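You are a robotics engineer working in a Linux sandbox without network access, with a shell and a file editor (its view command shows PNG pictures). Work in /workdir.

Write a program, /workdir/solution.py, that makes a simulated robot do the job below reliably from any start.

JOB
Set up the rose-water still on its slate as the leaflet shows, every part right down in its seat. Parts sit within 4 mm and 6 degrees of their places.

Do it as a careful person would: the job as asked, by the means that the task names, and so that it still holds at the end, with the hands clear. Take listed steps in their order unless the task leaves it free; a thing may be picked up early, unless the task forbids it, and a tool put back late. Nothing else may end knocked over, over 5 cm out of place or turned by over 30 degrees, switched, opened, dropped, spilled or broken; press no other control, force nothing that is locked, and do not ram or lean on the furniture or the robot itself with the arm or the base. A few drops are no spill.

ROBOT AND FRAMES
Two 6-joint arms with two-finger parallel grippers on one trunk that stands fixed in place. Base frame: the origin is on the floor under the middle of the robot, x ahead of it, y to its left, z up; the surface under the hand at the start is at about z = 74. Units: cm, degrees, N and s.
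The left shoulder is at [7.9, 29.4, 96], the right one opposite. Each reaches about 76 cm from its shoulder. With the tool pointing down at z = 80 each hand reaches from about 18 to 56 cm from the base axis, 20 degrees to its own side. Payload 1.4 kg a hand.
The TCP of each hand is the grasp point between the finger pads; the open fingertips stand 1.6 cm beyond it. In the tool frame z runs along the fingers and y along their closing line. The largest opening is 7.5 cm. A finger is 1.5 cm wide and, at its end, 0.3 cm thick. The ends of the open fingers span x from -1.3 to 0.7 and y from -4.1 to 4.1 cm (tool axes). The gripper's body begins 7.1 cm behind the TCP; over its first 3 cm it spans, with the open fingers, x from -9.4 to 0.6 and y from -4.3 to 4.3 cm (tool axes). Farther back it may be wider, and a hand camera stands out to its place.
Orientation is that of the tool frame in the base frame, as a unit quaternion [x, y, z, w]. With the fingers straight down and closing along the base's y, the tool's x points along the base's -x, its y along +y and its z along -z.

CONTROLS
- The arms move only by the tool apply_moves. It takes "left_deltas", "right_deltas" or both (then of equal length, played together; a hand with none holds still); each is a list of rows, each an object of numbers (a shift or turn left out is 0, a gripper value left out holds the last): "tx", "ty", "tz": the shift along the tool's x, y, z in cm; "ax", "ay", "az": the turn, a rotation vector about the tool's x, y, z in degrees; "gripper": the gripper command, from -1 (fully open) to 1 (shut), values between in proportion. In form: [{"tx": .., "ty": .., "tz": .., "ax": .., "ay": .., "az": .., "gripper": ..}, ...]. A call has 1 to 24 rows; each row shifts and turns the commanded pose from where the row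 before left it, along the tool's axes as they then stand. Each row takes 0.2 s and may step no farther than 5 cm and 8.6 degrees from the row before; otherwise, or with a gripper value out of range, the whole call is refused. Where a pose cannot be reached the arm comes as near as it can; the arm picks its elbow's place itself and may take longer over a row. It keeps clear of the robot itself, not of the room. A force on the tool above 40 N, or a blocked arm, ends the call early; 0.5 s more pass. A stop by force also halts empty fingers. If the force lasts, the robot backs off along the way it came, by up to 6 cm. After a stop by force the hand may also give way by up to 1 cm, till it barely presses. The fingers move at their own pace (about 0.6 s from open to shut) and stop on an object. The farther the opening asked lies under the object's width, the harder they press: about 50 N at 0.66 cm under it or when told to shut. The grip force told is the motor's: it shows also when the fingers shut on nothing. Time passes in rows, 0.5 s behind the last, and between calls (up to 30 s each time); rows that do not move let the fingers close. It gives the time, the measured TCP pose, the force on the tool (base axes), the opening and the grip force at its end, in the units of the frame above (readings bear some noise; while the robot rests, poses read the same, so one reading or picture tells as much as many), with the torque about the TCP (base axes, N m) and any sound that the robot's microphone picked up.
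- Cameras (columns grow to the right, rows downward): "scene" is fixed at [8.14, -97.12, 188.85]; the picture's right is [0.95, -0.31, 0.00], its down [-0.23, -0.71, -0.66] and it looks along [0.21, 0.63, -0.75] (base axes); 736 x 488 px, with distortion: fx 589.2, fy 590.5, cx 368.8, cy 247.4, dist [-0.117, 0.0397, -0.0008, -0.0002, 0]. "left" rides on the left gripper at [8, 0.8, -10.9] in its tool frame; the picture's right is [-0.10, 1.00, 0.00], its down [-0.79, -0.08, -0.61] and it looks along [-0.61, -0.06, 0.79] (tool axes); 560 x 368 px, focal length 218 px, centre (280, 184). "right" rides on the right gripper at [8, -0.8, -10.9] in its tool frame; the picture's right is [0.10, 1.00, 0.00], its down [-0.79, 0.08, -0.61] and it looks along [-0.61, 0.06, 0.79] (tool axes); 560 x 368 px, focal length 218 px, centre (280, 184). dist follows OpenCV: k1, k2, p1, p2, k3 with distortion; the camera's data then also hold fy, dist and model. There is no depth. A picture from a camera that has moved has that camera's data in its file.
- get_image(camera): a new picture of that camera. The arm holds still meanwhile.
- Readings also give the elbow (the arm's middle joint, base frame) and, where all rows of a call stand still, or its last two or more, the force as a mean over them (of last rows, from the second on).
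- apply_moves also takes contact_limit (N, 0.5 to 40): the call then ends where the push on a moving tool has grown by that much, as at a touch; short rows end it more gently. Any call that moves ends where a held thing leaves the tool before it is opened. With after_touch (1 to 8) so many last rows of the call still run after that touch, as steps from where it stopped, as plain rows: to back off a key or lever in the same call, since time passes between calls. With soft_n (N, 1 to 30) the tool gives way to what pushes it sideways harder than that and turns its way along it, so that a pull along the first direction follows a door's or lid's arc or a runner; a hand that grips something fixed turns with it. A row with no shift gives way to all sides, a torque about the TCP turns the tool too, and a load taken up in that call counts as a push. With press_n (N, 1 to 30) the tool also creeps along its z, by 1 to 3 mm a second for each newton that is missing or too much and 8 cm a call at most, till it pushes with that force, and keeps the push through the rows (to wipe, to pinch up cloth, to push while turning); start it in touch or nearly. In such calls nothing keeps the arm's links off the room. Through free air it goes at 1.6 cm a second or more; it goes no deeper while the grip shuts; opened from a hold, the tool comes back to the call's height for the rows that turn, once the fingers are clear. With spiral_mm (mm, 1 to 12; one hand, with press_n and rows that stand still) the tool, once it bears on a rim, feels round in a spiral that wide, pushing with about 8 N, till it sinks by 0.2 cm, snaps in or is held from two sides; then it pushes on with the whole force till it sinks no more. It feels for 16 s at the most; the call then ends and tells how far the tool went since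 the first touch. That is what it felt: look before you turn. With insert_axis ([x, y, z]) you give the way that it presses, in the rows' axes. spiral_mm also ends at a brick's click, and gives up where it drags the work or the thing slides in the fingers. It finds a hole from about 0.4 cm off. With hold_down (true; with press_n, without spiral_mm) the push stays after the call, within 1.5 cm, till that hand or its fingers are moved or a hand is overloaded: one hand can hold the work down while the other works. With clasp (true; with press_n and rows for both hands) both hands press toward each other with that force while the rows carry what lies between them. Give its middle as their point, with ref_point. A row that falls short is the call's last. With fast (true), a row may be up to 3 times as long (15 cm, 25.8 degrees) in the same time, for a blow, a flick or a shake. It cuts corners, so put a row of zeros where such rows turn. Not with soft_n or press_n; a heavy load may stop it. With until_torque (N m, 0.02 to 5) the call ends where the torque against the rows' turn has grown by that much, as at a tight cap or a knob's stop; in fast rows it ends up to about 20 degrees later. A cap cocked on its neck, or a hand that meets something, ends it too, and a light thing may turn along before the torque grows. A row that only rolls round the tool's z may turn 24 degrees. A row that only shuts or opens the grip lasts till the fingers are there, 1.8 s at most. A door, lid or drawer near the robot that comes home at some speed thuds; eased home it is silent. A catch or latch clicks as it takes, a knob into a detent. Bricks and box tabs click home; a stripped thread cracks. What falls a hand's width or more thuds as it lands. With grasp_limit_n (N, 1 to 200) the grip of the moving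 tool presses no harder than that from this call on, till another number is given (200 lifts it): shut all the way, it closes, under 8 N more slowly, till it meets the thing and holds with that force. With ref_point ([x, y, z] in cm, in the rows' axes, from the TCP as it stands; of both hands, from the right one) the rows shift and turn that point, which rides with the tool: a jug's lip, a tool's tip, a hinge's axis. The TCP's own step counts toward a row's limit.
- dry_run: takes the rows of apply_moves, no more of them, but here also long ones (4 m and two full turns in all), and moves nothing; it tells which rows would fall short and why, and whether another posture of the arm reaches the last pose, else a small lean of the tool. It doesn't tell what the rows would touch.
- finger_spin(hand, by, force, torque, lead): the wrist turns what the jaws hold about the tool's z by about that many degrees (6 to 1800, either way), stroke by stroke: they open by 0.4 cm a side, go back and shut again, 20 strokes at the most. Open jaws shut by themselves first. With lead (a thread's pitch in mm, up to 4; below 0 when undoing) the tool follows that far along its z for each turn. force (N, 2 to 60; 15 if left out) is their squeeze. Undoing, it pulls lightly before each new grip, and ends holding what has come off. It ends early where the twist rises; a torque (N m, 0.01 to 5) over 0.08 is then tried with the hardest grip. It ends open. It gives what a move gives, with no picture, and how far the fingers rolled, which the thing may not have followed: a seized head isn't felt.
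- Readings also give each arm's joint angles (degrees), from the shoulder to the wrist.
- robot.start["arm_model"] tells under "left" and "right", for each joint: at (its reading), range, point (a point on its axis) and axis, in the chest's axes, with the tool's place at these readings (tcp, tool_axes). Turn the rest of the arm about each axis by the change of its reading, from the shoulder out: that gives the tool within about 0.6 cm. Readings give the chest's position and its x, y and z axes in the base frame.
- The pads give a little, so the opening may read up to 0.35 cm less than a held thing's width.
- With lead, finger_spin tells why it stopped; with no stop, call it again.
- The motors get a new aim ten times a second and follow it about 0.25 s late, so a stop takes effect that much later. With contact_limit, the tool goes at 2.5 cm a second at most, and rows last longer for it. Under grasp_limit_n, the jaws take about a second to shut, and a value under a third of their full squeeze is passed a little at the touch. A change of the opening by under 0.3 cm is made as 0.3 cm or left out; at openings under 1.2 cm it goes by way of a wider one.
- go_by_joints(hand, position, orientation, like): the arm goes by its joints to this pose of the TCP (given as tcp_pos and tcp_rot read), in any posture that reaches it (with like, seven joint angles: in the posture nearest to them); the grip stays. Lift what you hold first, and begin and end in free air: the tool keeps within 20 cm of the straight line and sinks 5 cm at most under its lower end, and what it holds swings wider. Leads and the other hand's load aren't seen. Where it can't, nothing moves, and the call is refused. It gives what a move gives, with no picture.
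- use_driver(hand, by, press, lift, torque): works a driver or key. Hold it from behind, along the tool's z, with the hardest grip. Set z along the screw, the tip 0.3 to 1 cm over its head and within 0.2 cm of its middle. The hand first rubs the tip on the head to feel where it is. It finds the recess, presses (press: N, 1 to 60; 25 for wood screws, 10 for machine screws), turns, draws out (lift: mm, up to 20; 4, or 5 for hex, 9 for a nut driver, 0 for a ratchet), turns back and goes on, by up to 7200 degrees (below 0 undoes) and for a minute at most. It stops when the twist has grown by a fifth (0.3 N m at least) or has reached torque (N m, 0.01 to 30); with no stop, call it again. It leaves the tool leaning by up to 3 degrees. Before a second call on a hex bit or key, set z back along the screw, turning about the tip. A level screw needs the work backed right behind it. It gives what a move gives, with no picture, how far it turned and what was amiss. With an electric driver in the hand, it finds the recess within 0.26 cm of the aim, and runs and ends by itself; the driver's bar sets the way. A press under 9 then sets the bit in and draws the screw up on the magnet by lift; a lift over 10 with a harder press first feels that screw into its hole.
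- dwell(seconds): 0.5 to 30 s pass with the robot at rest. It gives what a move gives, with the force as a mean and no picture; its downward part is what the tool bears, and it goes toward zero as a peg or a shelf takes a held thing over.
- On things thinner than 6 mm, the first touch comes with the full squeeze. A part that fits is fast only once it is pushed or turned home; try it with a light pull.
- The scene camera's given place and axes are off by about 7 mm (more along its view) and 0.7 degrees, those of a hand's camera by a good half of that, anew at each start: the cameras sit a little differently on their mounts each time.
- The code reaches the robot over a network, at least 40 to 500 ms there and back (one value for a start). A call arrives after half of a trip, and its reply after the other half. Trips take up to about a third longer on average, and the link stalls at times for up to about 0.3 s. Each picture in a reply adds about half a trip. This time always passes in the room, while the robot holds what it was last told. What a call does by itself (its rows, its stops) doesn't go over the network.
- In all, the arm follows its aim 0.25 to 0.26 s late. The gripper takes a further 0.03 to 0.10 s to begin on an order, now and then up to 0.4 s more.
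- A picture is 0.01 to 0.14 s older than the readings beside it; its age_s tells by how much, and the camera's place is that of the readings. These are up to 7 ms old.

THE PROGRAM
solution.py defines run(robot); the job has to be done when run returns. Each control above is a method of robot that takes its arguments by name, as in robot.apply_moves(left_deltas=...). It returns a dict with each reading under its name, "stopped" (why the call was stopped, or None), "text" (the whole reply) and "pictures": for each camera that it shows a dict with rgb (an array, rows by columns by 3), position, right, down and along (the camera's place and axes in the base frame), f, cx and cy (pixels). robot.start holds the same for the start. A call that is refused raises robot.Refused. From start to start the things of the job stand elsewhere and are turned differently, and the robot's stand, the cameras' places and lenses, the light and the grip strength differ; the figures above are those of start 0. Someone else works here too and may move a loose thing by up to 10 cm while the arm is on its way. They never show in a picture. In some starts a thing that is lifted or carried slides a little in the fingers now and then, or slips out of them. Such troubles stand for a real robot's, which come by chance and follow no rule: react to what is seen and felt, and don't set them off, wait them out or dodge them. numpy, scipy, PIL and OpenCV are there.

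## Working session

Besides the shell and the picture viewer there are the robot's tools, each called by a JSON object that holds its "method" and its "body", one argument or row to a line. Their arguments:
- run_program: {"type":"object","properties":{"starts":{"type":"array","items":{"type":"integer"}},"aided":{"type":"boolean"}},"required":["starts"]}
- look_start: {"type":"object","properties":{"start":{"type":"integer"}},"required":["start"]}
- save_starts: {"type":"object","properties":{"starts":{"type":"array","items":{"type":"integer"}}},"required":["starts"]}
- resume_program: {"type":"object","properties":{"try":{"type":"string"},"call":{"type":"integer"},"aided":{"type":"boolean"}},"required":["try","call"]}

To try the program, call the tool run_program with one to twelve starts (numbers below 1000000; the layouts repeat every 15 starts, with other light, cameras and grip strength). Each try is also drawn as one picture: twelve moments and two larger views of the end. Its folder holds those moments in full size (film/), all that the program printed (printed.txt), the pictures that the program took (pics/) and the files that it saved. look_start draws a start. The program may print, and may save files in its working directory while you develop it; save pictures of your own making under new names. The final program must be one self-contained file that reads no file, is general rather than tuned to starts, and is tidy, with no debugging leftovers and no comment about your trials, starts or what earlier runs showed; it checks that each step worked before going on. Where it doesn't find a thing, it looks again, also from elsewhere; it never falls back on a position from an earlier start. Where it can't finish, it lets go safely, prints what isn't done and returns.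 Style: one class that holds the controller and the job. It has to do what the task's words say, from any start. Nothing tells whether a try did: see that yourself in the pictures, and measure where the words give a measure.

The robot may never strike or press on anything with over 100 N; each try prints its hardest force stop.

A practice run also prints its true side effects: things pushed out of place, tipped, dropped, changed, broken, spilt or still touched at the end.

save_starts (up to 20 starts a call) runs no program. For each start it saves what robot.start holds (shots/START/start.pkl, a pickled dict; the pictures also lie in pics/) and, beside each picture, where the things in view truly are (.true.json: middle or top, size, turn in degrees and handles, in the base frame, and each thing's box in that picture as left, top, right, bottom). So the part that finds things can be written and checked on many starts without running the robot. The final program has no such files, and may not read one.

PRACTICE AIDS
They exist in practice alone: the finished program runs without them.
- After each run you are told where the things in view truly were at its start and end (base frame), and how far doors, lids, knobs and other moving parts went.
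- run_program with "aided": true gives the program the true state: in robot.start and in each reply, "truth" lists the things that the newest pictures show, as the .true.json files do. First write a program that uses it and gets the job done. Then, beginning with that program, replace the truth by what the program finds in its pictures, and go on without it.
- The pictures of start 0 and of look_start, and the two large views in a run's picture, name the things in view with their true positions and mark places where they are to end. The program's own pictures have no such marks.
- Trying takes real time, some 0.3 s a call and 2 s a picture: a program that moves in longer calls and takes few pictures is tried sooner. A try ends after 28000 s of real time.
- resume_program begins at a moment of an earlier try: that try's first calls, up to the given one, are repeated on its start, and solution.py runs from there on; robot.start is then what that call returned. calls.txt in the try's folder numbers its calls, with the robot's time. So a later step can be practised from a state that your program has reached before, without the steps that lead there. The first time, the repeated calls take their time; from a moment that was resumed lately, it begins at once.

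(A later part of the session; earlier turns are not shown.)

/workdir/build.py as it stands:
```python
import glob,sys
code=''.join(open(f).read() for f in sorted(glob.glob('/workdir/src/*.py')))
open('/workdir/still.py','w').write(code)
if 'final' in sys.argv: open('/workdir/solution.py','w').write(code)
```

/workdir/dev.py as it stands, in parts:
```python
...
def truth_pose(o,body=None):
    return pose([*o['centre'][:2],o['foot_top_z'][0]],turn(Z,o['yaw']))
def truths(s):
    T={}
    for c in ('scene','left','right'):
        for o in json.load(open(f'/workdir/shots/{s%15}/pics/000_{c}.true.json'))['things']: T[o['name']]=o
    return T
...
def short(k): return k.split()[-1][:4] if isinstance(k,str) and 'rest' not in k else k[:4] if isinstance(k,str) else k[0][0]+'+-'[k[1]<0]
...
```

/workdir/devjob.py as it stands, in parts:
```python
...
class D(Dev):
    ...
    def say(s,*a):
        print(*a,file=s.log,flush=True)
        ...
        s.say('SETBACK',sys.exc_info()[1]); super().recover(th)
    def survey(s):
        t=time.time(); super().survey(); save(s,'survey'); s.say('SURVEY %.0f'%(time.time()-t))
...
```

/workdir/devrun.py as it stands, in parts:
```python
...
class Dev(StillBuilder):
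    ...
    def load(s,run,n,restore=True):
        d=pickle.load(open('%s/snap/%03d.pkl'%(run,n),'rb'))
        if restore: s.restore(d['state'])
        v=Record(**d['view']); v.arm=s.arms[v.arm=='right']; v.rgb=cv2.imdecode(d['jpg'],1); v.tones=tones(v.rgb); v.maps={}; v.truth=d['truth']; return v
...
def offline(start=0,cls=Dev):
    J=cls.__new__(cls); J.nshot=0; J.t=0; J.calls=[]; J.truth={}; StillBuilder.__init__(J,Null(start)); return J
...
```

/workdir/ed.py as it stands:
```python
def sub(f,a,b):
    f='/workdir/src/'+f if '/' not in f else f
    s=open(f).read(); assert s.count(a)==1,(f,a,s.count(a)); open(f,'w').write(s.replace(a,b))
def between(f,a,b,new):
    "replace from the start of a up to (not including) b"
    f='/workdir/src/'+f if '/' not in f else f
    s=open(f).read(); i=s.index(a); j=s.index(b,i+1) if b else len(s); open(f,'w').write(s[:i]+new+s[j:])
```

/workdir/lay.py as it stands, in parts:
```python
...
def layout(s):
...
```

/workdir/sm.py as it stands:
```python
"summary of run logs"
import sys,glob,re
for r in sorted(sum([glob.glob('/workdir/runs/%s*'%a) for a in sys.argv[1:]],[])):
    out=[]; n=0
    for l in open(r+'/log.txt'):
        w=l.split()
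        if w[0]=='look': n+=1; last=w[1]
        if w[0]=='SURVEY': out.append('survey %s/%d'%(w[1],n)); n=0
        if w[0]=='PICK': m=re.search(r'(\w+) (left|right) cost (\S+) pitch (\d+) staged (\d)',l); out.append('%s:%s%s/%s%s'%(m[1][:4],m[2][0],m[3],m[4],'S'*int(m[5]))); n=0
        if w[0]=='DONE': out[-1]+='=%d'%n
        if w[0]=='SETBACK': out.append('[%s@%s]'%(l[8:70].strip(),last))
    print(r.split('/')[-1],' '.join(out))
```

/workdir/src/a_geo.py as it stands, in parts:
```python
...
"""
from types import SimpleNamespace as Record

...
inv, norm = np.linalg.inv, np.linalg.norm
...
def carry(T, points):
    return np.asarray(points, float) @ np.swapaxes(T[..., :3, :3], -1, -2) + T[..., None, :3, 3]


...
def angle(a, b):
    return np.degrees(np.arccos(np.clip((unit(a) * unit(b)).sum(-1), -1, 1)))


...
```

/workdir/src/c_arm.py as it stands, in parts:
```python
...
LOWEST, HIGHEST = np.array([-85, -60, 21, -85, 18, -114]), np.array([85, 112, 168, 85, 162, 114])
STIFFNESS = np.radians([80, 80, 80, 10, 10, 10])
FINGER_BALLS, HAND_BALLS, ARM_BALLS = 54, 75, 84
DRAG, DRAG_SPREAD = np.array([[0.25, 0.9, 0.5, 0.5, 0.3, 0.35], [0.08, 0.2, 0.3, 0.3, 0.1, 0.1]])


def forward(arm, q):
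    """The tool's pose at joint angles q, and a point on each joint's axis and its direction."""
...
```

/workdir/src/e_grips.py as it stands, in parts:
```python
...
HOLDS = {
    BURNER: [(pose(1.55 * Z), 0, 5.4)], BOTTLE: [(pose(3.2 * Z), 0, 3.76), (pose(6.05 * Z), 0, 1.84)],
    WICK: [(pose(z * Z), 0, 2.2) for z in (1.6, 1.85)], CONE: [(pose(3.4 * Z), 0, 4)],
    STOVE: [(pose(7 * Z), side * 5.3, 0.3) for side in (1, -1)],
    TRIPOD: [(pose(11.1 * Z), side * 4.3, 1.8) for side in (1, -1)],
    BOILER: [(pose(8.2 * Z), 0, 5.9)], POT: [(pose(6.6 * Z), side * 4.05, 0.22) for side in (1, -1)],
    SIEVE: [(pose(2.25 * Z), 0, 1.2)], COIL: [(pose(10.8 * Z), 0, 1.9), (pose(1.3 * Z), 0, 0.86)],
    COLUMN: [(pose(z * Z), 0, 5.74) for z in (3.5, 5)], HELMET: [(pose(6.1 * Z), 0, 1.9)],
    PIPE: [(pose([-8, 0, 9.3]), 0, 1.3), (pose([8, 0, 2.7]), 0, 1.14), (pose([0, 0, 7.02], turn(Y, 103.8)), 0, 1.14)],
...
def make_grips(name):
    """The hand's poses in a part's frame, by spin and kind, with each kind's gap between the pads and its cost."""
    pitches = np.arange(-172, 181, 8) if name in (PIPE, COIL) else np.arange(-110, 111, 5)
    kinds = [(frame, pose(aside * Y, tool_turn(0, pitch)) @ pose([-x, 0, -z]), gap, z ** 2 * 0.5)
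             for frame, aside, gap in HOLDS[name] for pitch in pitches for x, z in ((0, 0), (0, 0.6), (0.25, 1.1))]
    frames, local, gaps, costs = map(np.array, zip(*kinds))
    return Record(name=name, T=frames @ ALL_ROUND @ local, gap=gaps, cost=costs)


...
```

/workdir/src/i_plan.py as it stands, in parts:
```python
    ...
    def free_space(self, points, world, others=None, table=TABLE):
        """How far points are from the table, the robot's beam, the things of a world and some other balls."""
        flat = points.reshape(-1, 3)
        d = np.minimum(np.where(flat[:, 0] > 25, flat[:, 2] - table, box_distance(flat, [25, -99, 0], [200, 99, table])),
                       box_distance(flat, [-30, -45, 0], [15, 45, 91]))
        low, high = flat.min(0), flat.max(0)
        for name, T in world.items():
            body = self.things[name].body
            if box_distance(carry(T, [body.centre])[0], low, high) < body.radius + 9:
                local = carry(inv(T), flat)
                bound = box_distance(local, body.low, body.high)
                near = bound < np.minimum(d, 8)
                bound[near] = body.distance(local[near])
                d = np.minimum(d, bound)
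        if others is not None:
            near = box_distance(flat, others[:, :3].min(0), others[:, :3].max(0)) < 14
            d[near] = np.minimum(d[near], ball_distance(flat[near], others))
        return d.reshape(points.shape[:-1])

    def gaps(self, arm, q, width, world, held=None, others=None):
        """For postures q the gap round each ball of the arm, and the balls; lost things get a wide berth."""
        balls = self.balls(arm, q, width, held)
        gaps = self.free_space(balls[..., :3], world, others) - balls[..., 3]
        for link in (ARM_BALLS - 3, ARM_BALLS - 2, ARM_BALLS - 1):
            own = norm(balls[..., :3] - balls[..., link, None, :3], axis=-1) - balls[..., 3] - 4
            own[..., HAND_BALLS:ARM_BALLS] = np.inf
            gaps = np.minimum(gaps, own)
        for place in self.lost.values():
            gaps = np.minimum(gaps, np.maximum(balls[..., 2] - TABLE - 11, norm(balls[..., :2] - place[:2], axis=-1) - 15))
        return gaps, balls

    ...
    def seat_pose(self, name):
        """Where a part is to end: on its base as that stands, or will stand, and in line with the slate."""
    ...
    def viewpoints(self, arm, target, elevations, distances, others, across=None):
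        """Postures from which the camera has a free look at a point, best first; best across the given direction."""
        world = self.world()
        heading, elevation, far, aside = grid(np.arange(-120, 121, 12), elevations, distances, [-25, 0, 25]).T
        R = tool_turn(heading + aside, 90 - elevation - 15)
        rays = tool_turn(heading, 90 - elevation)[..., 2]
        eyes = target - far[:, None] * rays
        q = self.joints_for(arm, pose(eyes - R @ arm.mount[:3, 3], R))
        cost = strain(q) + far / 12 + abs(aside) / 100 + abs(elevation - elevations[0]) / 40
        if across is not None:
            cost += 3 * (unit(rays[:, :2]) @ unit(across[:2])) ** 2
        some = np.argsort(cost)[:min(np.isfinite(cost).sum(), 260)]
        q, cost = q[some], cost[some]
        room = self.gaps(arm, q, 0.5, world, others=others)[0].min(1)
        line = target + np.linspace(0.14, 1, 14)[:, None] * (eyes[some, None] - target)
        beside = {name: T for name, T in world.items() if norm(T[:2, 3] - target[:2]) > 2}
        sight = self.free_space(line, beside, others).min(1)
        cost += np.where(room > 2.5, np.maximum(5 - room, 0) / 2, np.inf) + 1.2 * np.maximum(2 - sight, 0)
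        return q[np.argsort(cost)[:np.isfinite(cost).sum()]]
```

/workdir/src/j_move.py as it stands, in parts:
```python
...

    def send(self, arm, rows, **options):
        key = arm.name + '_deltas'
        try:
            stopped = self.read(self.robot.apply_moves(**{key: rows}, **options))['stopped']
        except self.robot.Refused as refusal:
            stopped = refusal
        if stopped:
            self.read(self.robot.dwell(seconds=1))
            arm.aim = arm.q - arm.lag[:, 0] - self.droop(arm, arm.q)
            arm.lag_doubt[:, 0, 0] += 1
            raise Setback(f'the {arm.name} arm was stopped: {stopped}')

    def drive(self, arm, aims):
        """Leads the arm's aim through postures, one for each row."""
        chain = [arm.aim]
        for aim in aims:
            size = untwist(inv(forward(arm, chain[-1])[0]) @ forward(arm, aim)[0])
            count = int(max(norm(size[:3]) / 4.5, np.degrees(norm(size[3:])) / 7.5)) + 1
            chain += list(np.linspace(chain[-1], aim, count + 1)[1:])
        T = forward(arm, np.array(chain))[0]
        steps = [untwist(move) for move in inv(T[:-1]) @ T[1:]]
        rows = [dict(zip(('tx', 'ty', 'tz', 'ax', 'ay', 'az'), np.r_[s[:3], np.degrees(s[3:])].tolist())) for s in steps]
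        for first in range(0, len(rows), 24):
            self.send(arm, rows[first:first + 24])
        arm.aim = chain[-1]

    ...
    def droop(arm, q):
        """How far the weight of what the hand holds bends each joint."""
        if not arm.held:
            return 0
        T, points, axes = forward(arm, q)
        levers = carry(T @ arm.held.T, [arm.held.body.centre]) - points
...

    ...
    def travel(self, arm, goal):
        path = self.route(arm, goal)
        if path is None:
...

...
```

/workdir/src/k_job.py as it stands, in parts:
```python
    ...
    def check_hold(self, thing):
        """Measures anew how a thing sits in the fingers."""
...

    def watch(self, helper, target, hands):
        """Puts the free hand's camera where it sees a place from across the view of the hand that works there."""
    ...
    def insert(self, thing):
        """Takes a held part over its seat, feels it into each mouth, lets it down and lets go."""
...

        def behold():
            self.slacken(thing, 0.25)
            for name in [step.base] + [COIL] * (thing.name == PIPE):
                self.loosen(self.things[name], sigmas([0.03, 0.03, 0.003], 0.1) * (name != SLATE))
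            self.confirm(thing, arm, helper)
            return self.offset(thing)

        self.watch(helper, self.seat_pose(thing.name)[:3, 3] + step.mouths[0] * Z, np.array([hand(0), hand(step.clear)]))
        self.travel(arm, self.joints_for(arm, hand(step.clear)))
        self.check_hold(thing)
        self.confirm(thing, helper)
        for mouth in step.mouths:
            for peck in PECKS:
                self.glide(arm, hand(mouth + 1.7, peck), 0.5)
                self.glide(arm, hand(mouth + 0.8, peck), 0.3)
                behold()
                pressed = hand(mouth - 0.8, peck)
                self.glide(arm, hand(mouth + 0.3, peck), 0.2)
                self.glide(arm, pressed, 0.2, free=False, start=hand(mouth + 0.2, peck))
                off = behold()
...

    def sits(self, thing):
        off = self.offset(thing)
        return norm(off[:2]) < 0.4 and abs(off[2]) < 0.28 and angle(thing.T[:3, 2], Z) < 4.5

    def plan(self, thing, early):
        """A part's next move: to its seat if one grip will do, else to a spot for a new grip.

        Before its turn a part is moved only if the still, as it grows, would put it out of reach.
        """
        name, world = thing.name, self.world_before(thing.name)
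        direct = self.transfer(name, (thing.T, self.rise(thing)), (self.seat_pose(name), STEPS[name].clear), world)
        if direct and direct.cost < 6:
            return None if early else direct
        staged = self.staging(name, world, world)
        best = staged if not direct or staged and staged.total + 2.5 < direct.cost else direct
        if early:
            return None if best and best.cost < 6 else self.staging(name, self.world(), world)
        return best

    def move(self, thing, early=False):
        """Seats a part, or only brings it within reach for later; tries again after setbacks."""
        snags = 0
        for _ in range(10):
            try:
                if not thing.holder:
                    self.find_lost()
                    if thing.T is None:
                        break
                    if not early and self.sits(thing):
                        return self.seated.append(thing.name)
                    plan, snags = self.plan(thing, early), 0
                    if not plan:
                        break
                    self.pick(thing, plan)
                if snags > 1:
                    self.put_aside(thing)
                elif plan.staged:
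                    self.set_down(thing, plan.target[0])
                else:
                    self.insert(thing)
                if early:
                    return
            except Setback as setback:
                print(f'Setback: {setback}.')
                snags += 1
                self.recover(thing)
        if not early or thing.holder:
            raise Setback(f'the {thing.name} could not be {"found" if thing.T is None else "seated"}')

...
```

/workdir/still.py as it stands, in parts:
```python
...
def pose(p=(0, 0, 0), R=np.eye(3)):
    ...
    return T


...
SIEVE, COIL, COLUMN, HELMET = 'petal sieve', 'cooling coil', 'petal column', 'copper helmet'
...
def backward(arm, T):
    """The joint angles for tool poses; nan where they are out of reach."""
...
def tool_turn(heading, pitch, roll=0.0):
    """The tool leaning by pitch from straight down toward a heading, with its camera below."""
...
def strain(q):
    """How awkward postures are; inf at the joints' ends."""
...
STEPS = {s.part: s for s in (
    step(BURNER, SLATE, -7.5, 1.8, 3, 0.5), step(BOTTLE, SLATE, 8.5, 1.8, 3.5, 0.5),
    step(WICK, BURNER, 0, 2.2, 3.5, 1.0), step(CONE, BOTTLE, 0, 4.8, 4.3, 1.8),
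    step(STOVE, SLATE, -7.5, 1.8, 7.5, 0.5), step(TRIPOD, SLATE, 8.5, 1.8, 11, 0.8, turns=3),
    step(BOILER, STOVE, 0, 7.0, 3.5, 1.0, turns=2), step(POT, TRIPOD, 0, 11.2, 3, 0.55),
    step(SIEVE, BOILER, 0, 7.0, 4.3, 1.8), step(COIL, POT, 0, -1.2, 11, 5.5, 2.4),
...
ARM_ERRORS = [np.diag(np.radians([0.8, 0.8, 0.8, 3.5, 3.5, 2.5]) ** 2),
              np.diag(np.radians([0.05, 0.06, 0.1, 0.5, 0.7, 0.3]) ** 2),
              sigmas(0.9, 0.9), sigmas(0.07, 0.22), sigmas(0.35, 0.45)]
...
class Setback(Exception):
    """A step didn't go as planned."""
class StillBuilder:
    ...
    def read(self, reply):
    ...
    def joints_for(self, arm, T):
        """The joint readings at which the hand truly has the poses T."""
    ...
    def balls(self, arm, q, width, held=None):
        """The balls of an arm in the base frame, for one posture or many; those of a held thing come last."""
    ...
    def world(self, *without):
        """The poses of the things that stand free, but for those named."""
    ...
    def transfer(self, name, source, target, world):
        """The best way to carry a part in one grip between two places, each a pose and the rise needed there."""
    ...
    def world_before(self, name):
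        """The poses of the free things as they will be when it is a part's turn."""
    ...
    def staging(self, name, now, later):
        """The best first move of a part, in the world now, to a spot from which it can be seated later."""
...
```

{"method": "resume_program", "body": {
  "try": "017_start2",
  "call": 35,
  "aided": false
}}

```text
start 2: the program ran to its end; ended at 242 s after 419 calls; force stops 0; side effects: none; picture: runs/019_start2/film.png
truly, at the start (base frame, cm): spirit burner middle [37.9, 6.1, 75.6], turned -25.0 degrees; wick holder middle [66.8, -32.0, 77.9], turned -90.0 degrees; black stove ring middle [67.0, 13.6, 78.0], turned -14.0 degrees; copper boiler middle [41.1, 33.5, 78.4], turned 150.0 degrees; petal sieve middle [50.7, 13.7, 75.4], turned 89.0 degrees; petal column middle [59.1, 30.0, 76.9], turned -16.0 degrees; copper helmet middle [39.4, 15.5, 77.4], turned -81.0 degrees; receiving bottle middle [39.2, -31.1, 77.3], turned 178.0 degrees; steel drip cone middle [73.1, -25.1, 75.9], turned -27.0 degrees; black tripod middle [46.2, -49.0, 79.9], turned -87.0 degrees; cooler pot middle [50.3, -34.1, 77.8], turned 53.0 degrees; cooling coil middle [58.9, -60.7, 79.9], turned -142.0 degrees; vapour pipe middle [40.5, -9.7, 79.7], turned -104.0 degrees; dial thermometer middle [62.0, -48.7, 75.0], turned 127.0 degrees
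truly, at the end (base frame, cm): spirit burner middle [37.9, 6.1, 75.6], turned -25.0 degrees; wick holder middle [66.8, -32.0, 77.9], turned -90.0 degrees; black stove ring middle [67.0, 13.6, 78.0], turned -14.0 degrees; copper boiler middle [41.1, 33.5, 78.4], turned 150.0 degrees; petal sieve middle [50.7, 13.7, 75.4], turned 89.0 degrees; petal column middle [59.1, 30.0, 76.9], turned -16.0 degrees; copper helmet middle [39.4, 15.5, 77.4], turned -81.0 degrees; receiving bottle middle [39.2, -31.1, 77.3], turned 178.0 degrees; steel drip cone middle [73.1, -25.1, 75.9], turned -27.0 degrees; black tripod middle [46.2, -49.0, 79.9], turned -87.0 degrees; cooler pot middle [50.3, -34.1, 77.8], turned 53.0 degrees; cooling coil middle [58.9, -60.7, 79.9], turned -142.0 degrees; vapour pipe middle [40.5, -9.7, 79.7], turned -104.0 degrees; dial thermometer middle [62.0, -48.7, 75.0], turned 127.0 degrees; stepped rest middle [40.5, -9.7, 77.4], turned -104.0 degrees; drilled rest middle [66.8, -41.7, 75.7], turned -90.0 degrees
2.3, -0.9, 1.5]
right_wrist_torque: [0.01, 0.01, 0.01]
right_grip_width: 0.44
right_gripper_force: 0.0
right_joint angles: [-25.2, -8.1, 0.0, 103.5, 67.7, 91.1, 0.6]
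right_elbow: [4.5, -29.31, 122.11]
chest position: [0.0, -0.01, 96.01]
chest axes: [[1.0, 0.0, 0.0], [0.0, 1.0, 0.0], [0.0, 0.0, 1.0]] [-0.05 -0.    0.03 -0.02 -0.01 -0.05] [ 0.07  0.28 -0.44  0.3   0.02  0.04] 236.4
[-0.27 -0.25  0.5  -0.34 -0.49 -0.37] [[ 0.09  0.18 -0.32  0.19 -0.15 -0.08]
 [ 0.33  0.55  0.76  0.45  0.33  0.34]] 238.5
.4, 0.7, -2.6]
right_wrist_torque: [0.01, -0.05, 0.04]
right_grip_width: 0.44
right_gripper_force: 0.1
right_joint angles: [-18.8, -2.4, 0.0, 94.3, 71.8, 92.6, 7.1]
right_elbow: [6.91, -30.31, 122.39]
chest position: [0.0, -0.01, 96.01]
chest axes: [[1.0, 0.0, 0.0], [0.0, 1.0, 0.0], [0.0, 0.0, 1.0]] [ 0.    0.   -0.03  0.02  0.    0.  ] [-0.27 -0.25  0.47 -0.32 -0.49 -0.37] 239.3
[-0.11 -0.01 -0.07  0.   -0.32 -0.32] [[ 0.16  0.38 -0.63  0.35 -0.05 -0.03]
 [ 0.32  0.52  0.75  0.45  0.33  0.33]] 241.4
```

```bash
cd /workdir && cp runs/019_start2/guard.pkl . && cat > t24.py <<'E'
from devrun import *
from collections import Counter
J=offline(2); L,R=J.arms; D=pickle.load(open('guard.pkl','rb'))
print(Counter(d['why'] for d in D))
res=[]
for d in D:
    if d['why'] and 'other arm' in d['why']:
        a=J.balls(L,d['Lq'],d['w'][0]); b=J.balls(R,d['R'],d['w'][1])
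        g=norm(a[:,None,:3]-b[:,:3],axis=-1)-a[:,3,None]-b[:,3]; i,j=np.unravel_index(g.argmin(),g.shape)
        res.append((round(g.min(),1),int(i),int(j)))
res.sort(); print(len(res)); print(res[::4]); print(res[-25:])
E
python3 t24.py | sed 's/np.float64//g'
```

```text
Counter({'the arm would meet the other arm': 169, None: 51})
169
[((-3.3), 73, 65), ((-2.0), 73, 65), ((-1.5), 39, 62), ((-1.1), 43, 59), ((-0.7), 3, 62), ((-0.4), 39, 65), ((-0.2), 37, 65), ((0.2), 49, 56), ((0.3), 37, 74), ((0.3), 73, 65), ((0.5), 65, 74), ((0.7), 35, 65), ((0.8), 74, 48), ((0.9), 53, 69), ((1.0), 53, 65), ((1.0), 63, 75), ((1.2), 78, 65), ((1.3), 63, 65), ((1.4), 63, 74), ((1.5), 43, 74), ((1.6), 54, 65), ((1.6), 75, 63), ((1.8), 54, 48), ((1.9), 63, 76), ((2.0), 53, 74), ((2.1), 63, 48), ((2.3), 54, 48), ((2.4), 63, 56), ((2.5), 25, 65), ((2.6), 74, 56), ((2.8), 63, 30), ((2.8), 65, 56), ((3.0), 63, 46), ((3.2), 54, 56), ((3.4), 63, 56), ((3.6), 49, 74), ((3.8), 65, 74), ((4.1), 53, 56), ((4.2), 74, 74), ((4.4), 31, 74), ((4.5), 74, 74), ((4.9), 74, 62), ((6.0), 49, 76)]
[((3.8), 65, 74), ((3.9), 65, 74), ((4.0), 74, 56), ((4.1), 49, 56), ((4.1), 53, 56), ((4.1), 65, 74), ((4.1), 74, 74), ((4.1), 79, 74), ((4.2), 74, 74), ((4.3), 49, 56), ((4.3), 64, 56), ((4.3), 74, 56), ((4.4), 31, 74), ((4.4), 65, 56), ((4.4), 74, 74), ((4.5), 72, 48), ((4.5), 74, 74), ((4.5), 75, 74), ((4.5), 75, 74), ((4.6), 74, 56), ((4.9), 74, 62), ((5.0), 74, 59), ((5.1), 63, 56), ((5.4), 74, 52), ((6.0), 49, 76)]
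```

```bash
cd /workdir && grep -h "DONE" runs/017_start[013]/log.txt | grep -v therm | awk '{$1="";print}' | sed 's/ off / /' | sort | cut -c1-70; grep -B8 "DONE cooling" runs/017_start1/log.txt | head -22 | cut -c1-170; python3 - <<'E'
import pickle
s=pickle.load(open('/workdir/shots/0/start.pkl','rb'))
print([j['range'] for j in s['arm_model']['right']['joints']] if 'joints' in s['arm_model']['right'] else s['arm_model']['right'])
E
```

```text
 black stove ring [-0. -0.04 0.08] tilt 0.0
 black stove ring [-0.03 -0.01 0.07] tilt 0.5
 black stove ring [0.02 0.01 0.05] tilt 0.3
 black tripod [ 0.01 0.04 -0.01] tilt 0.4
 black tripod [ 0.07 0.04 -0. ] tilt 0.3
 black tripod [0.04 0.09 0.02] tilt 0.3
 cooler pot [ 0.01 -0.12 0.16] tilt 1.6
 cooler pot [-0.06 -0.04 0.1 ] tilt 0.6
 cooler pot [-0.08 -0.01 0.11] tilt 1.7
 cooling coil [-0.19 0.06 -0.22] tilt 2.4
 cooling coil [-0.23 0. -0.32] tilt 2.7
 cooling coil [-0.24 0. -0.37] tilt 2.6
 cooling coil [-0.24 0.04 -0.33] tilt 2.7
 cooling coil [-0.26 0.11 -0.3 ] tilt 3.2
 cooling coil [-0.27 -0.02 -0.33] tilt 2.6
 cooling coil [-0.28 0.07 -0.29] tilt 2.8
 cooling coil [-0.39 0.06 -0.14] tilt 2.0
 copper boiler [ 0.06 0.11 -0.08] tilt 1.3
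 copper boiler [-0.06 0.01 -0.02] tilt 0.9
 copper boiler [0.04 0.04 0. ] tilt 1.0
 copper helmet [-0.02 -0.09 0.01] tilt 0.7
 copper helmet [-0.05 -0.01 0.06] tilt 0.3
 petal column [-0.09 0.06 -0.05] tilt 2.2
 petal column [-0.13 -0.13 -0.03] tilt 1.8
 petal sieve [ 0.01 -0.11 0.04] tilt 0.5
 petal sieve [-0.01 -0.08 0.02] tilt 0.5
 receiving bottle [ 0.05 -0.03 0.08] tilt 0.2
 receiving bottle [ 0.09 -0.04 0.07] tilt 0.3
 receiving bottle [-0.03 0.01 0.07] tilt 0.1
 spirit burner [ 0.04 -0.02 0.13] tilt 0.6
 spirit burner [ 0.04 -0.07 0.14] tilt 0.9
 spirit burner [ 0.05 -0.01 0.14] tilt 1.3
 steel drip cone [ 0.01 0.05 -0.03] tilt 0.4
 steel drip cone [ 0.13 0.11 -0.07] tilt 0.7
 steel drip cone [-0.14 0.16 -0.04] tilt 0.3
 vapour pipe [-0.01 -0. 0.04] tilt 0.2
 vapour pipe [-0.03 -0.03 0.06] tilt 0.3
 wick holder [-0.02 -0.03 -0.11] tilt 0.3
 wick holder [-0.04 0.01 -0.11] tilt 0.1
 wick holder [-0.05 -0.01 -0.09] tilt 1.1
  glide err [ 0.06 -0.02  0.38] 0.1 off [ 0.08 -0.03  3.08] tilt 0.1
  glide err [ 0.04 -0.04  0.09] 0.3 off [ 0.08 -0.02  1.69] tilt 0.0
 look 145 r 0.57/201 off [-0.1  -0.01  1.76] tilt 0.8 true c[54.9, -3.4, 93.7] foot 87.7 tilt 1
 look 146 l 0.61/49 off [-0.08  0.02  1.74] tilt 0.9 true c[54.9, -3.4, 93.7] foot 87.7 tilt 1
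  glide err [-0.04  0.19  0.12] 0.2 off [-0.06  0.18 -0.28] tilt 0.4
  glide err [ 0.4  -0.05  0.27] 0.7 off [-0.06  0.18 -0.28] tilt 0.4
 look 147 r 0.62/87 off [-0.16  0.17 -0.35] tilt 4.1 true c[55.0, -3.5, 91.7] foot 85.8 tilt 0
 look 148 l 0.60/33 off [-0.26  0.11 -0.3 ] tilt 3.2 true c[55.0, -3.5, 91.7] foot 85.8 tilt 0
DONE cooling coil off [-0.26  0.11 -0.3 ] tilt 3.2
--
  glide err [-0.01  0.06 -0.06] 0.4 off [0.05 0.08 2.64] tilt 0.1
  glide err [ 0.06 -0.    0.5 ] 0.4 off [0.07 0.06 2.1 ] tilt 0.3
 look 161 r 0.57/220 off [0.15 0.1  2.13] tilt 0.3 true c[54.9, -3.4, 94.1] foot 88.1 tilt 1
 look 162 l 0.61/49 off [0.15 0.11 2.11] tilt 0.4 true c[54.9, -3.4, 94.1] foot 88.1 tilt 1
  glide err [-0.03  0.15  0.16] 0.4 off [ 0.02  0.15 -0.24] tilt 0.1
  glide err [0.26 0.13 0.58] 0.9 off [ 0.02  0.15 -0.24] tilt 0.1
 look 163 r 0.68/115 off [-0.17  0.03 -0.36] tilt 3.2 true c[54.9, -3.5, 91.7] foot 85.8 tilt 0
 look 164 l 0.58/33 off [-0.23  0.   -0.32] tilt 2.7 true c[54.9, -3.5, 91.7] foot 85.8 tilt 0
DONE cooling coil off [-0.23  0.   -0.32] tilt 2.7
--
  glide err [0.03 0.02 0.26] 0.2 off [0.06 0.02 2.96] tilt 0.1
  glide err [0.02 0.14 0.18] 0.4 off [0.03 0.2  1.78] tilt 0.3
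{'at': [-25.14, 5.78, 0.0, 101.32, 72.57, 90.64, -24.8], 'range': [[-148.0, 173.0], [-88.0, 118.0], [0.0, 0.0], [2.0, 175.0], [-88.0, 88.0], [2.0, 178.0], [-118.0, 118.0]], 'point': [[6.0, -30.0, -4.09], [7.81, -30.85, 0.0], [7.81, -30.85, 0.0], [10.22, -31.98, 26.27], [33.01, -42.67, 24.8], [36.63, -44.37, 17.42], [33.05, -42.74, 13.87]], 'axis': [[0.0, 0.0, 1.0], [0.4248, 0.9053, 0.0], [0.0, 0.0, 0.0], [0.4248, 0.9053, 0.0], [0.4248, 0.9053, 0.0], [-0.9053, 0.4248, -0.0057], [0.0004, -0.0125, -0.9999]], 'slides': [False, False, False, False, False, False, False], 'tcp': [28.66, -42.88, 0.77], 'tool_axes': [[-1.0, 0.006, -0.0005], [0.006, 0.9999, -0.0125], [0.0004, -0.0125, -0.9999]]}
```

```bash
cd /workdir && python3 - <<'E'
from ed import *
sub('c_arm.py',"FINGER_BALLS, HAND_BALLS, ARM_BALLS = 54, 75, 84\n","FINGER_BALLS, HAND_BALLS, ARM_BALLS = 54, 75, 84\nARMS_APART = np.array([0, 0, 0, 4.5, 0])  # the robot won't bring its arms closer together than this\n")
sub('i_plan.py',"others[:, :3].max(0)) < 14","others[:, :3].max(0)) < 20")
sub('i_plan.py',"gaps = self.free_space(balls[..., :3], world, others) - balls[..., 3]","gaps = self.free_space(balls[..., :3], world, None if others is None else others + ARMS_APART) - balls[..., 3]")
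sub('i_plan.py',"""        q, cost = q[some], cost[some]
        room""","""        q, cost = q[some], cost[some]
        if not len(q):
            return q
        room""")
between('j_move.py',"    def send(","    def drive(",'''    def send(self, arm, rows, **options):
        """Plays rows; after a stop the arm's aim is set anew to where it rests."""
        try:
            reply = self.read(self.robot.apply_moves(**{arm.name + '_deltas': rows}, **options))
            stopped = reply['stopped'] or 'out of reach' in reply['text'] and 'it fell short'
        except self.robot.Refused as refusal:
            stopped = refusal
        if stopped:
            self.read(self.robot.dwell(seconds=1))
            arm.aim = arm.q - arm.lag[:, 0] - self.droop(arm, arm.q)
            arm.lag_doubt[:, 0, 0] += 1
            T = forward(arm, arm.aim)[0]
            with suppress(self.robot.Refused):
                self.read(self.robot.go_by_joints(
                    hand=arm.name, position=T[:3, 3].tolist(), like=np.insert(arm.aim, 2, 0).tolist(),
                    orientation=Rotation.from_matrix(T[:3, :3]).as_quat().tolist()))
            raise Setback(f'the {arm.name} arm was stopped: {stopped}')

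''')
sub('a_geo.py',"from types import SimpleNamespace as Record","from contextlib import suppress\nfrom types import SimpleNamespace as Record")
sub('j_move.py',"""        for aim in aims:
""","""        for aim in np.clip(aims, LOWEST - 2.5, HIGHEST + 2.5):
""")
sub('j_move.py',"count = int(max(norm(size[:3]) / 4.5, np.degrees(norm(size[3:])) / 7.5)) + 1","count = int(max(norm(size[:3]) / 4.2, np.degrees(norm(size[3:])) / 7.2)) + 1")
between('k_job.py',"    def sits(","    def plan(",'''    def sits(self, thing):
        """Whether a part is right down in its seat all round, and turned as it should be."""
        step, off = STEPS[thing.name], inv(self.seat_pose(thing.name)) @ thing.T
        risen = (carry(off, thing.body.cloud) - thing.body.cloud)[:, 2].max()
        askew = abs(np.angle((off[0, 0] + 1j * off[1, 0]) ** step.turns, deg=True)) / max(step.turns, 1)
        return -0.6 < risen < 0.42 and norm(carry(off, [step.mouths[0] * Z])[0, :2]) < 0.6 and askew < 4.5

''')
sub('k_job.py',"""        self.watch(helper, self.seat_pose(thing.name)[:3, 3] + step.mouths[0] * Z, np.array([hand(0), hand(step.clear)]))
        self.travel(arm, self.joints_for(arm, hand(step.clear)))
        self.check_hold(thing)
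""","""        self.travel(arm, self.joints_for(arm, hand(step.clear)))
        self.check_hold(thing)
        self.watch(helper, self.seat_pose(thing.name)[:3, 3] + step.mouths[0] * Z, np.array([hand(0), hand(step.clear)]))
""")
E
python3 build.py; cat lay.py t19.py
```

```text
"offline builder with the things of a layout at their true places"
from devrun import *
def layout(s):
    J=offline(s); R={int(r.split('start')[1])%15:r for r in glob.glob('/workdir/runs/*') if os.path.exists(r+'/found.pkl')}
    if s in R:
        J.restore(pickle.load(open(R[s]+'/found.pkl','rb'))); J.x[:60]=0; return J
    TT=truths(s)
    if SLATE not in TT: return None
    for n,o in TT.items(): J.put(J.things[n],truth_pose(o),sigmas(.05,.1))
    S=J.things[SLATE].T; J.put(J.things[LEAFLET],pose([S[0,3]+18,S[1,3],74],turn(Z,-93)),sigmas(.05,.1))
    if DRILLED not in TT and WICK in TT: J.put(J.things[DRILLED],truth_pose(TT[WICK])@pose([9.75,0,-2.4]),sigmas(.05,.1))
    J.inland=np.minimum(np.minimum(CELLS[:,0]-S[0,3]+26.5,68-abs(CELLS[:,1]-S[1,3])),20).clip(0)
    return J
from lay import *
f=lambda p,T:'%s%.1f/%d'%(p.arm.name[0],p.cost,angle((T@p.grip)[:3,2],-Z))
for s in map(int,sys.argv[1:]):
    J=layout(s); out=[]; t=time.time()
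    if J is None: continue
    for n in (WICK,COIL,COLUMN,DIAL):
        th=J.things[n]; st=STEPS[n]
        if th.T is None: out.append(short(n)+' ?'); continue
        W=J.world_before(n); p=J.transfer(n,(th.T,4),(J.seat_pose(n),st.clear),W)
        if p: out.append(short(n)+' '+f(p,th.T))
        if not p or p.cost>6:
            o='%s(%d,%d)'%(short(n).upper(),*th.T[:2,3])
            for tag,now in (('late',W),('early',J.world())):
                p=J.staging(n,now,W)
                if p: o+=' %s %s>(%d,%d,%d)>%s'%(tag,f(p,th.T),*p.target[:2,3],np.degrees(np.arctan2(*p.target[1::-1,2])),f(p.onward,p.target)); break
            out.append(o)
    print(s,'%.0fs'%(time.time()-t),' | '.join(out),flush=True)
```

```bash
cd /workdir && grep -n "ARMS_APART\|suppress\|risen" still.py
cat > t19.py <<'E'
from lay import *
f=lambda p,T:'%s%.1f/%d'%(p.arm.name[0],p.cost,angle((T@p.grip)[:3,2],-Z))
for s in map(int,sys.argv[1:]):
    J=layout(s); out=[]; t=time.time()
    if J is None: continue
    for n in STEPS:
        th=J.things[n]; st=STEPS[n]
        if th.T is None: out.append(short(n)+' ?'); continue
        W=J.world_before(n); p=J.transfer(n,(th.T,4),(J.seat_pose(n),st.clear),W)
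        if p and p.cost>3.5: out.append(short(n)+' '+f(p,th.T))
        if not p or p.cost>6:
            o='%s(%d,%d)'%(short(n).upper(),*th.T[:2,3])
            for tag,now in (('late',W),('early',J.world())):
                p=J.staging(n,now,W)
                if p: o+=' %s %s tot %.1f'%(tag,f(p,th.T),p.total); break
            out.append(o)
    print(s,'%.0fs'%(time.time()-t),' | '.join(out),flush=True)
E
(OMP_NUM_THREADS=1 timeout 550 python3 t19.py 4 5 6 7 8 9 > o1.txt 2>&1 &) ; OMP_NUM_THREADS=1 timeout 550 python3 t19.py 10 11 12 13 14 > o2.txt 2>&1; sleep 20; cat o1.txt o2.txt
```

```text
8:from contextlib import suppress
324:ARMS_APART = np.array([0, 0, 0, 4.5, 0])  # the robot won't bring its arms closer together than this
1204:        gaps = self.free_space(balls[..., :3], world, None if others is None else others + ARMS_APART) - balls[..., 3]
1441:            with suppress(self.robot.Refused):
1681:        risen = (carry(off, thing.body.cloud) - thing.body.cloud)[:, 2].max()
1683:        return -0.6 < risen < 0.42 and norm(carry(off, [step.mouths[0] * Z])[0, :2]) < 0.6 and askew < 4.5
4 9s cone r3.7/55 | ther r5.7/59
5 37s COLU(68,-5) early r1.8/53 tot 3.0
6 13s 
8 8s cone ?
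9 10s ther l5.0/59
10 27s THER(69,-6) early r3.1/49 tot 4.5
11 41s COLU(79,40) | THER(69,-23) late r2.0/45 tot 3.6
12 13s 
13 14s 
14 29s ther l6.4/59 | THER(54,-24) late r1.1/39 tot 2.4
```

```bash
cd /workdir && cat > t25.py <<'E'
from lay import *
J=layout(11); L=J.arms[0]; th=J.things[COLUMN]; print(th.T[:3,3],truths(11).get(COLUMN))
for z in (77.5,79,79.5):
  row=[]
  for pitch in range(40,81,5):
    r=np.arange(60,80,.1); T=pose(L.root*[1,1,0]+r[:,None]*X+z*Z,tool_turn(0,pitch))
    q=backward(L,T); ok=np.isfinite(strain(np.nan_to_num(q,nan=999))); full=~np.isnan(q).any(1)
    low=carry(T[0],[[8.6,.85,-11.7]])[0,2]-1.45-74
    row.append('%d:%.1f/%.1f(%.1f)'%(pitch,r[ok].max() if ok.any() else 0,r[full].max() if full.any() else 0,low))
  print(z,*row)
print({short(n):t.T[:2,3].round(0).tolist() for n,t in J.things.items() if t.T is not None})
for s in range(15):
    TT=truths(s); far=max(((min(np.hypot(o['centre'][0]-6,o['centre'][1]-30),np.hypot(o['centre'][0]-6,o['centre'][1]+30)),short(n)) for n,o in TT.items() if n in STEPS),default=None); print(s,far,len(TT))
E
python3 t25.py | sed 's/np.float64//g'
```

```text
[79.37 40.57 73.77] {'name': 'petal column', 'centre': [79.1, 40.3, 76.9], 'size': [6.1, 6.1, 5.8], 'yaw': -148.0, 'tilt': 0, 'foot_top_z': [74.0, 79.8], 'box': [517, 272, 559, 301]}
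77.5 40:65.5/65.6(5.5) 45:67.3/67.4(4.2) 50:69.0/69.1(3.0) 55:70.6/70.7(1.7) 60:72.0/72.1(0.5) 65:73.2/73.3(-0.8) 70:74.2/74.3(-2.0) 75:74.9/75.0(-3.2) 80:75.4/75.5(-4.4)
79 40:65.4/65.5(7.0) 45:67.3/67.4(5.7) 50:69.0/69.1(4.5) 55:70.6/70.7(3.2) 60:72.1/72.2(2.0) 65:73.3/73.4(0.7) 70:74.3/74.4(-0.5) 75:75.1/75.2(-1.7) 80:75.7/75.8(-2.9)
79.5 40:65.3/65.4(7.5) 45:67.2/67.3(6.2) 50:69.0/69.1(5.0) 55:70.6/70.7(3.7) 60:72.1/72.2(2.5) 65:73.3/73.4(1.2) 70:74.4/74.5(-0.0) 75:75.2/75.3(-1.2) 80:75.7/75.9(-2.4)
{'base': [55.0, 10.0], 'leaf': [76.0, 10.0], 'ring': [63.0, 38.0], 'trip': [38.0, -33.0], 'boil': [47.0, 43.0], 'pot': [49.0, -15.0], 'dril': [62.0, -22.0], 'step': [35.0, 5.0], 'pipe': [35.0, 5.0], 'helm': [33.0, 40.0], 'colu': [79.0, 41.0], 'coil': [70.0, -10.0], 'burn': [42.0, 23.0], 'siev': [48.0, 58.0], 'bott': [39.0, -17.0], 'ther': [70.0, -23.0], 'cone': [62.0, -40.0], 'hold': [62.0, -12.0]}
0 ((65.29938743969961), 'ther') 16
1 ((63.58144383387342), 'cone') 16
2 ((67.27867418432083), 'cone') 14
3 ((65.61440390645943), 'cone') 16
4 ((71.2461227015197), 'ther') 16
5 ((67.42291895194097), 'coil') 16
6 ((68.54932530667243), 'coil') 16
7 ((69.35567748930147), 'coil') 16
8 ((70.75429315596332), 'cone') 16
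9 ((70.92037788957416), 'coil') 16
10 ((67.34567543651188), 'ther') 16
11 ((73.82208341682046), 'colu') 15
12 ((72.81243025747733), 'colu') 16
13 ((73.65324161230107), 'colu') 16
14 ((71.3505430953402), 'colu') 16
```

```bash
cd /workdir && python3 - <<'E'
from ed import *
sub('e_grips.py',"COLUMN: [(pose(z * Z), 0, 5.74) for z in (3.5, 5)], HELMET","COLUMN: [(pose(z * Z), 0, gap) for z, gap in ((3.5, 5.74), (5, 5.74), (5.6, 5.94))],\n    HELMET")
sub('e_grips.py',"""    kinds = [(frame, pose(aside * Y, tool_turn(0, pitch)) @ pose([-x, 0, -z]), gap, z ** 2 * 0.5)
             for frame, aside, gap in HOLDS[name] for pitch in pitches for x, z in ((0, 0), (0, 0.6), (0.25, 1.1))]""",
"""    depths = [(0, 0, 0), (0, 0.6, 0.2), (0.25, 1.1, 0.7)] + [(0.3, 1.35, 2)] * (name == COLUMN)
    kinds = [(frame, pose(aside * Y, tool_turn(0, pitch)) @ pose([-x, 0, -z]), gap, cost)
             for frame, aside, gap in HOLDS[name] for pitch in pitches for x, z, cost in depths]""")
E
python3 build.py; cat > t26.py <<'E'
from lay import *
f=lambda p,T:'%s%.1f/%d z%.1f'%(p.arm.name[0],p.cost,angle((T@p.grip)[:3,2],-Z),p.grip[2,3])
s=int(sys.argv[1]); J=layout(s); rng=np.random.default_rng(0); th=J.things[COLUMN]; th.T=truth_pose(truths(s)[COLUMN]); P0=block_diag(*ARM_ERRORS*2)
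for k in range(8):
    J.x[:60]=rng.normal(size=60)*np.sqrt(np.diag(P0))*.8; t=time.time()
    J.seated=[]; W=J.world_before(COLUMN); p=J.transfer(COLUMN,(th.T,4),(J.seat_pose(COLUMN),4),W); o=f(p,th.T) if p else 'none'
    if not p or p.cost>6:
        p=J.staging(COLUMN,W,W); o+=' staged '+(f(p,th.T)+' %.1f'%p.total if p else 'none')
    print(s,k,o,J.x[12:15],'%.0fs'%(time.time()-t),flush=True)
E
(OMP_NUM_THREADS=1 timeout 550 python3 t26.py 11 > o1.txt 2>&1 &) ; OMP_NUM_THREADS=1 timeout 550 python3 t26.py 13 > o2.txt 2>&1; sleep 30; cat o1.txt o2.txt
```

```text
11 0 none staged none [-1.67 -0.16 -0.9 ] 22s
11 1 l2.4/65 z5.9 [ 0.72 -0.44  1.31] 0s
11 2 l3.4/65 z6.3 [ 0.26  0.95 -0.01] 0s
11 3 l3.4/65 z6.3 [ 0.78 -0.04 -0.2 ] 0s
11 4 l2.7/65 z5.9 [ 0.77 -0.66  0.58] 0s
11 5 l2.6/65 z5.9 [ 0.89 -0.8   0.74] 0s
11 6 l4.3/70 z6.2 [ 0.53  0.98 -0.79] 0s
11 7 l3.2/65 z5.9 [ 0.69  0.39 -0.11] 0s
13 0 none staged none [-1.67 -0.16 -0.9 ] 20s
13 1 l2.4/65 z5.9 [ 0.72 -0.44  1.31] 0s
13 2 l3.3/65 z6.3 [ 0.26  0.95 -0.01] 0s
13 3 l3.2/65 z5.9 [ 0.78 -0.04 -0.2 ] 0s
13 4 l2.6/64 z5.9 [ 0.77 -0.66  0.58] 0s
13 5 l2.5/65 z5.9 [ 0.89 -0.8   0.74] 0s
13 6 l4.2/70 z6.2 [ 0.53  0.98 -0.79] 0s
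13 7 l3.0/65 z5.9 [ 0.69  0.39 -0.11] 0s
```

```bash
cd /workdir && python3 - <<'E'
from ed import *
sub('k_job.py',"""        except Setback as setback:
            print(f'Giving up: {setback}.')""","""        except Exception as trouble:
            print(f'Giving up: {trouble}.')""")
sub('/workdir/devjob.py',"    def survey(s):","""    def move(s,th,early=False):
        try: super().move(th,early)
        except Exception:
            import traceback; s.say('GIVEUP',traceback.format_exc()); raise
    def lose(s,th):
        s.say('LOSE',th.name,th.T[:3,3],s.truth.get(th.name,{}).get('centre')); super().lose(th)
    def survey(s):""")
sub('/workdir/sm.py',"        if w[0]=='SETBACK'","        if w[0]=='LOSE': out.append('LOSE-'+w[2][:4])\n        if w[0]=='GIVEUP': out.append('GIVEUP')\n        if w[0]=='SETBACK'")
sub('/workdir/sm.py',"        w=l.split()\n","        w=l.split() or ['']\n")
E
python3 build.py; cp runs/017_start2/solution.py solution.py; cat solution.py; df -h /workdir | tail -1; du -sh runs; free -m | head -2
```

```text
import sys; sys.path.insert(0,'/workdir')
from devjob import *
def run(robot): main(robot)
/dev/vda        252G  3.2G   79G   4% /
1.7G	runs
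               total        used        free      shared  buff/cache   available
Mem:            3984         352        3565          13         295        3632
```

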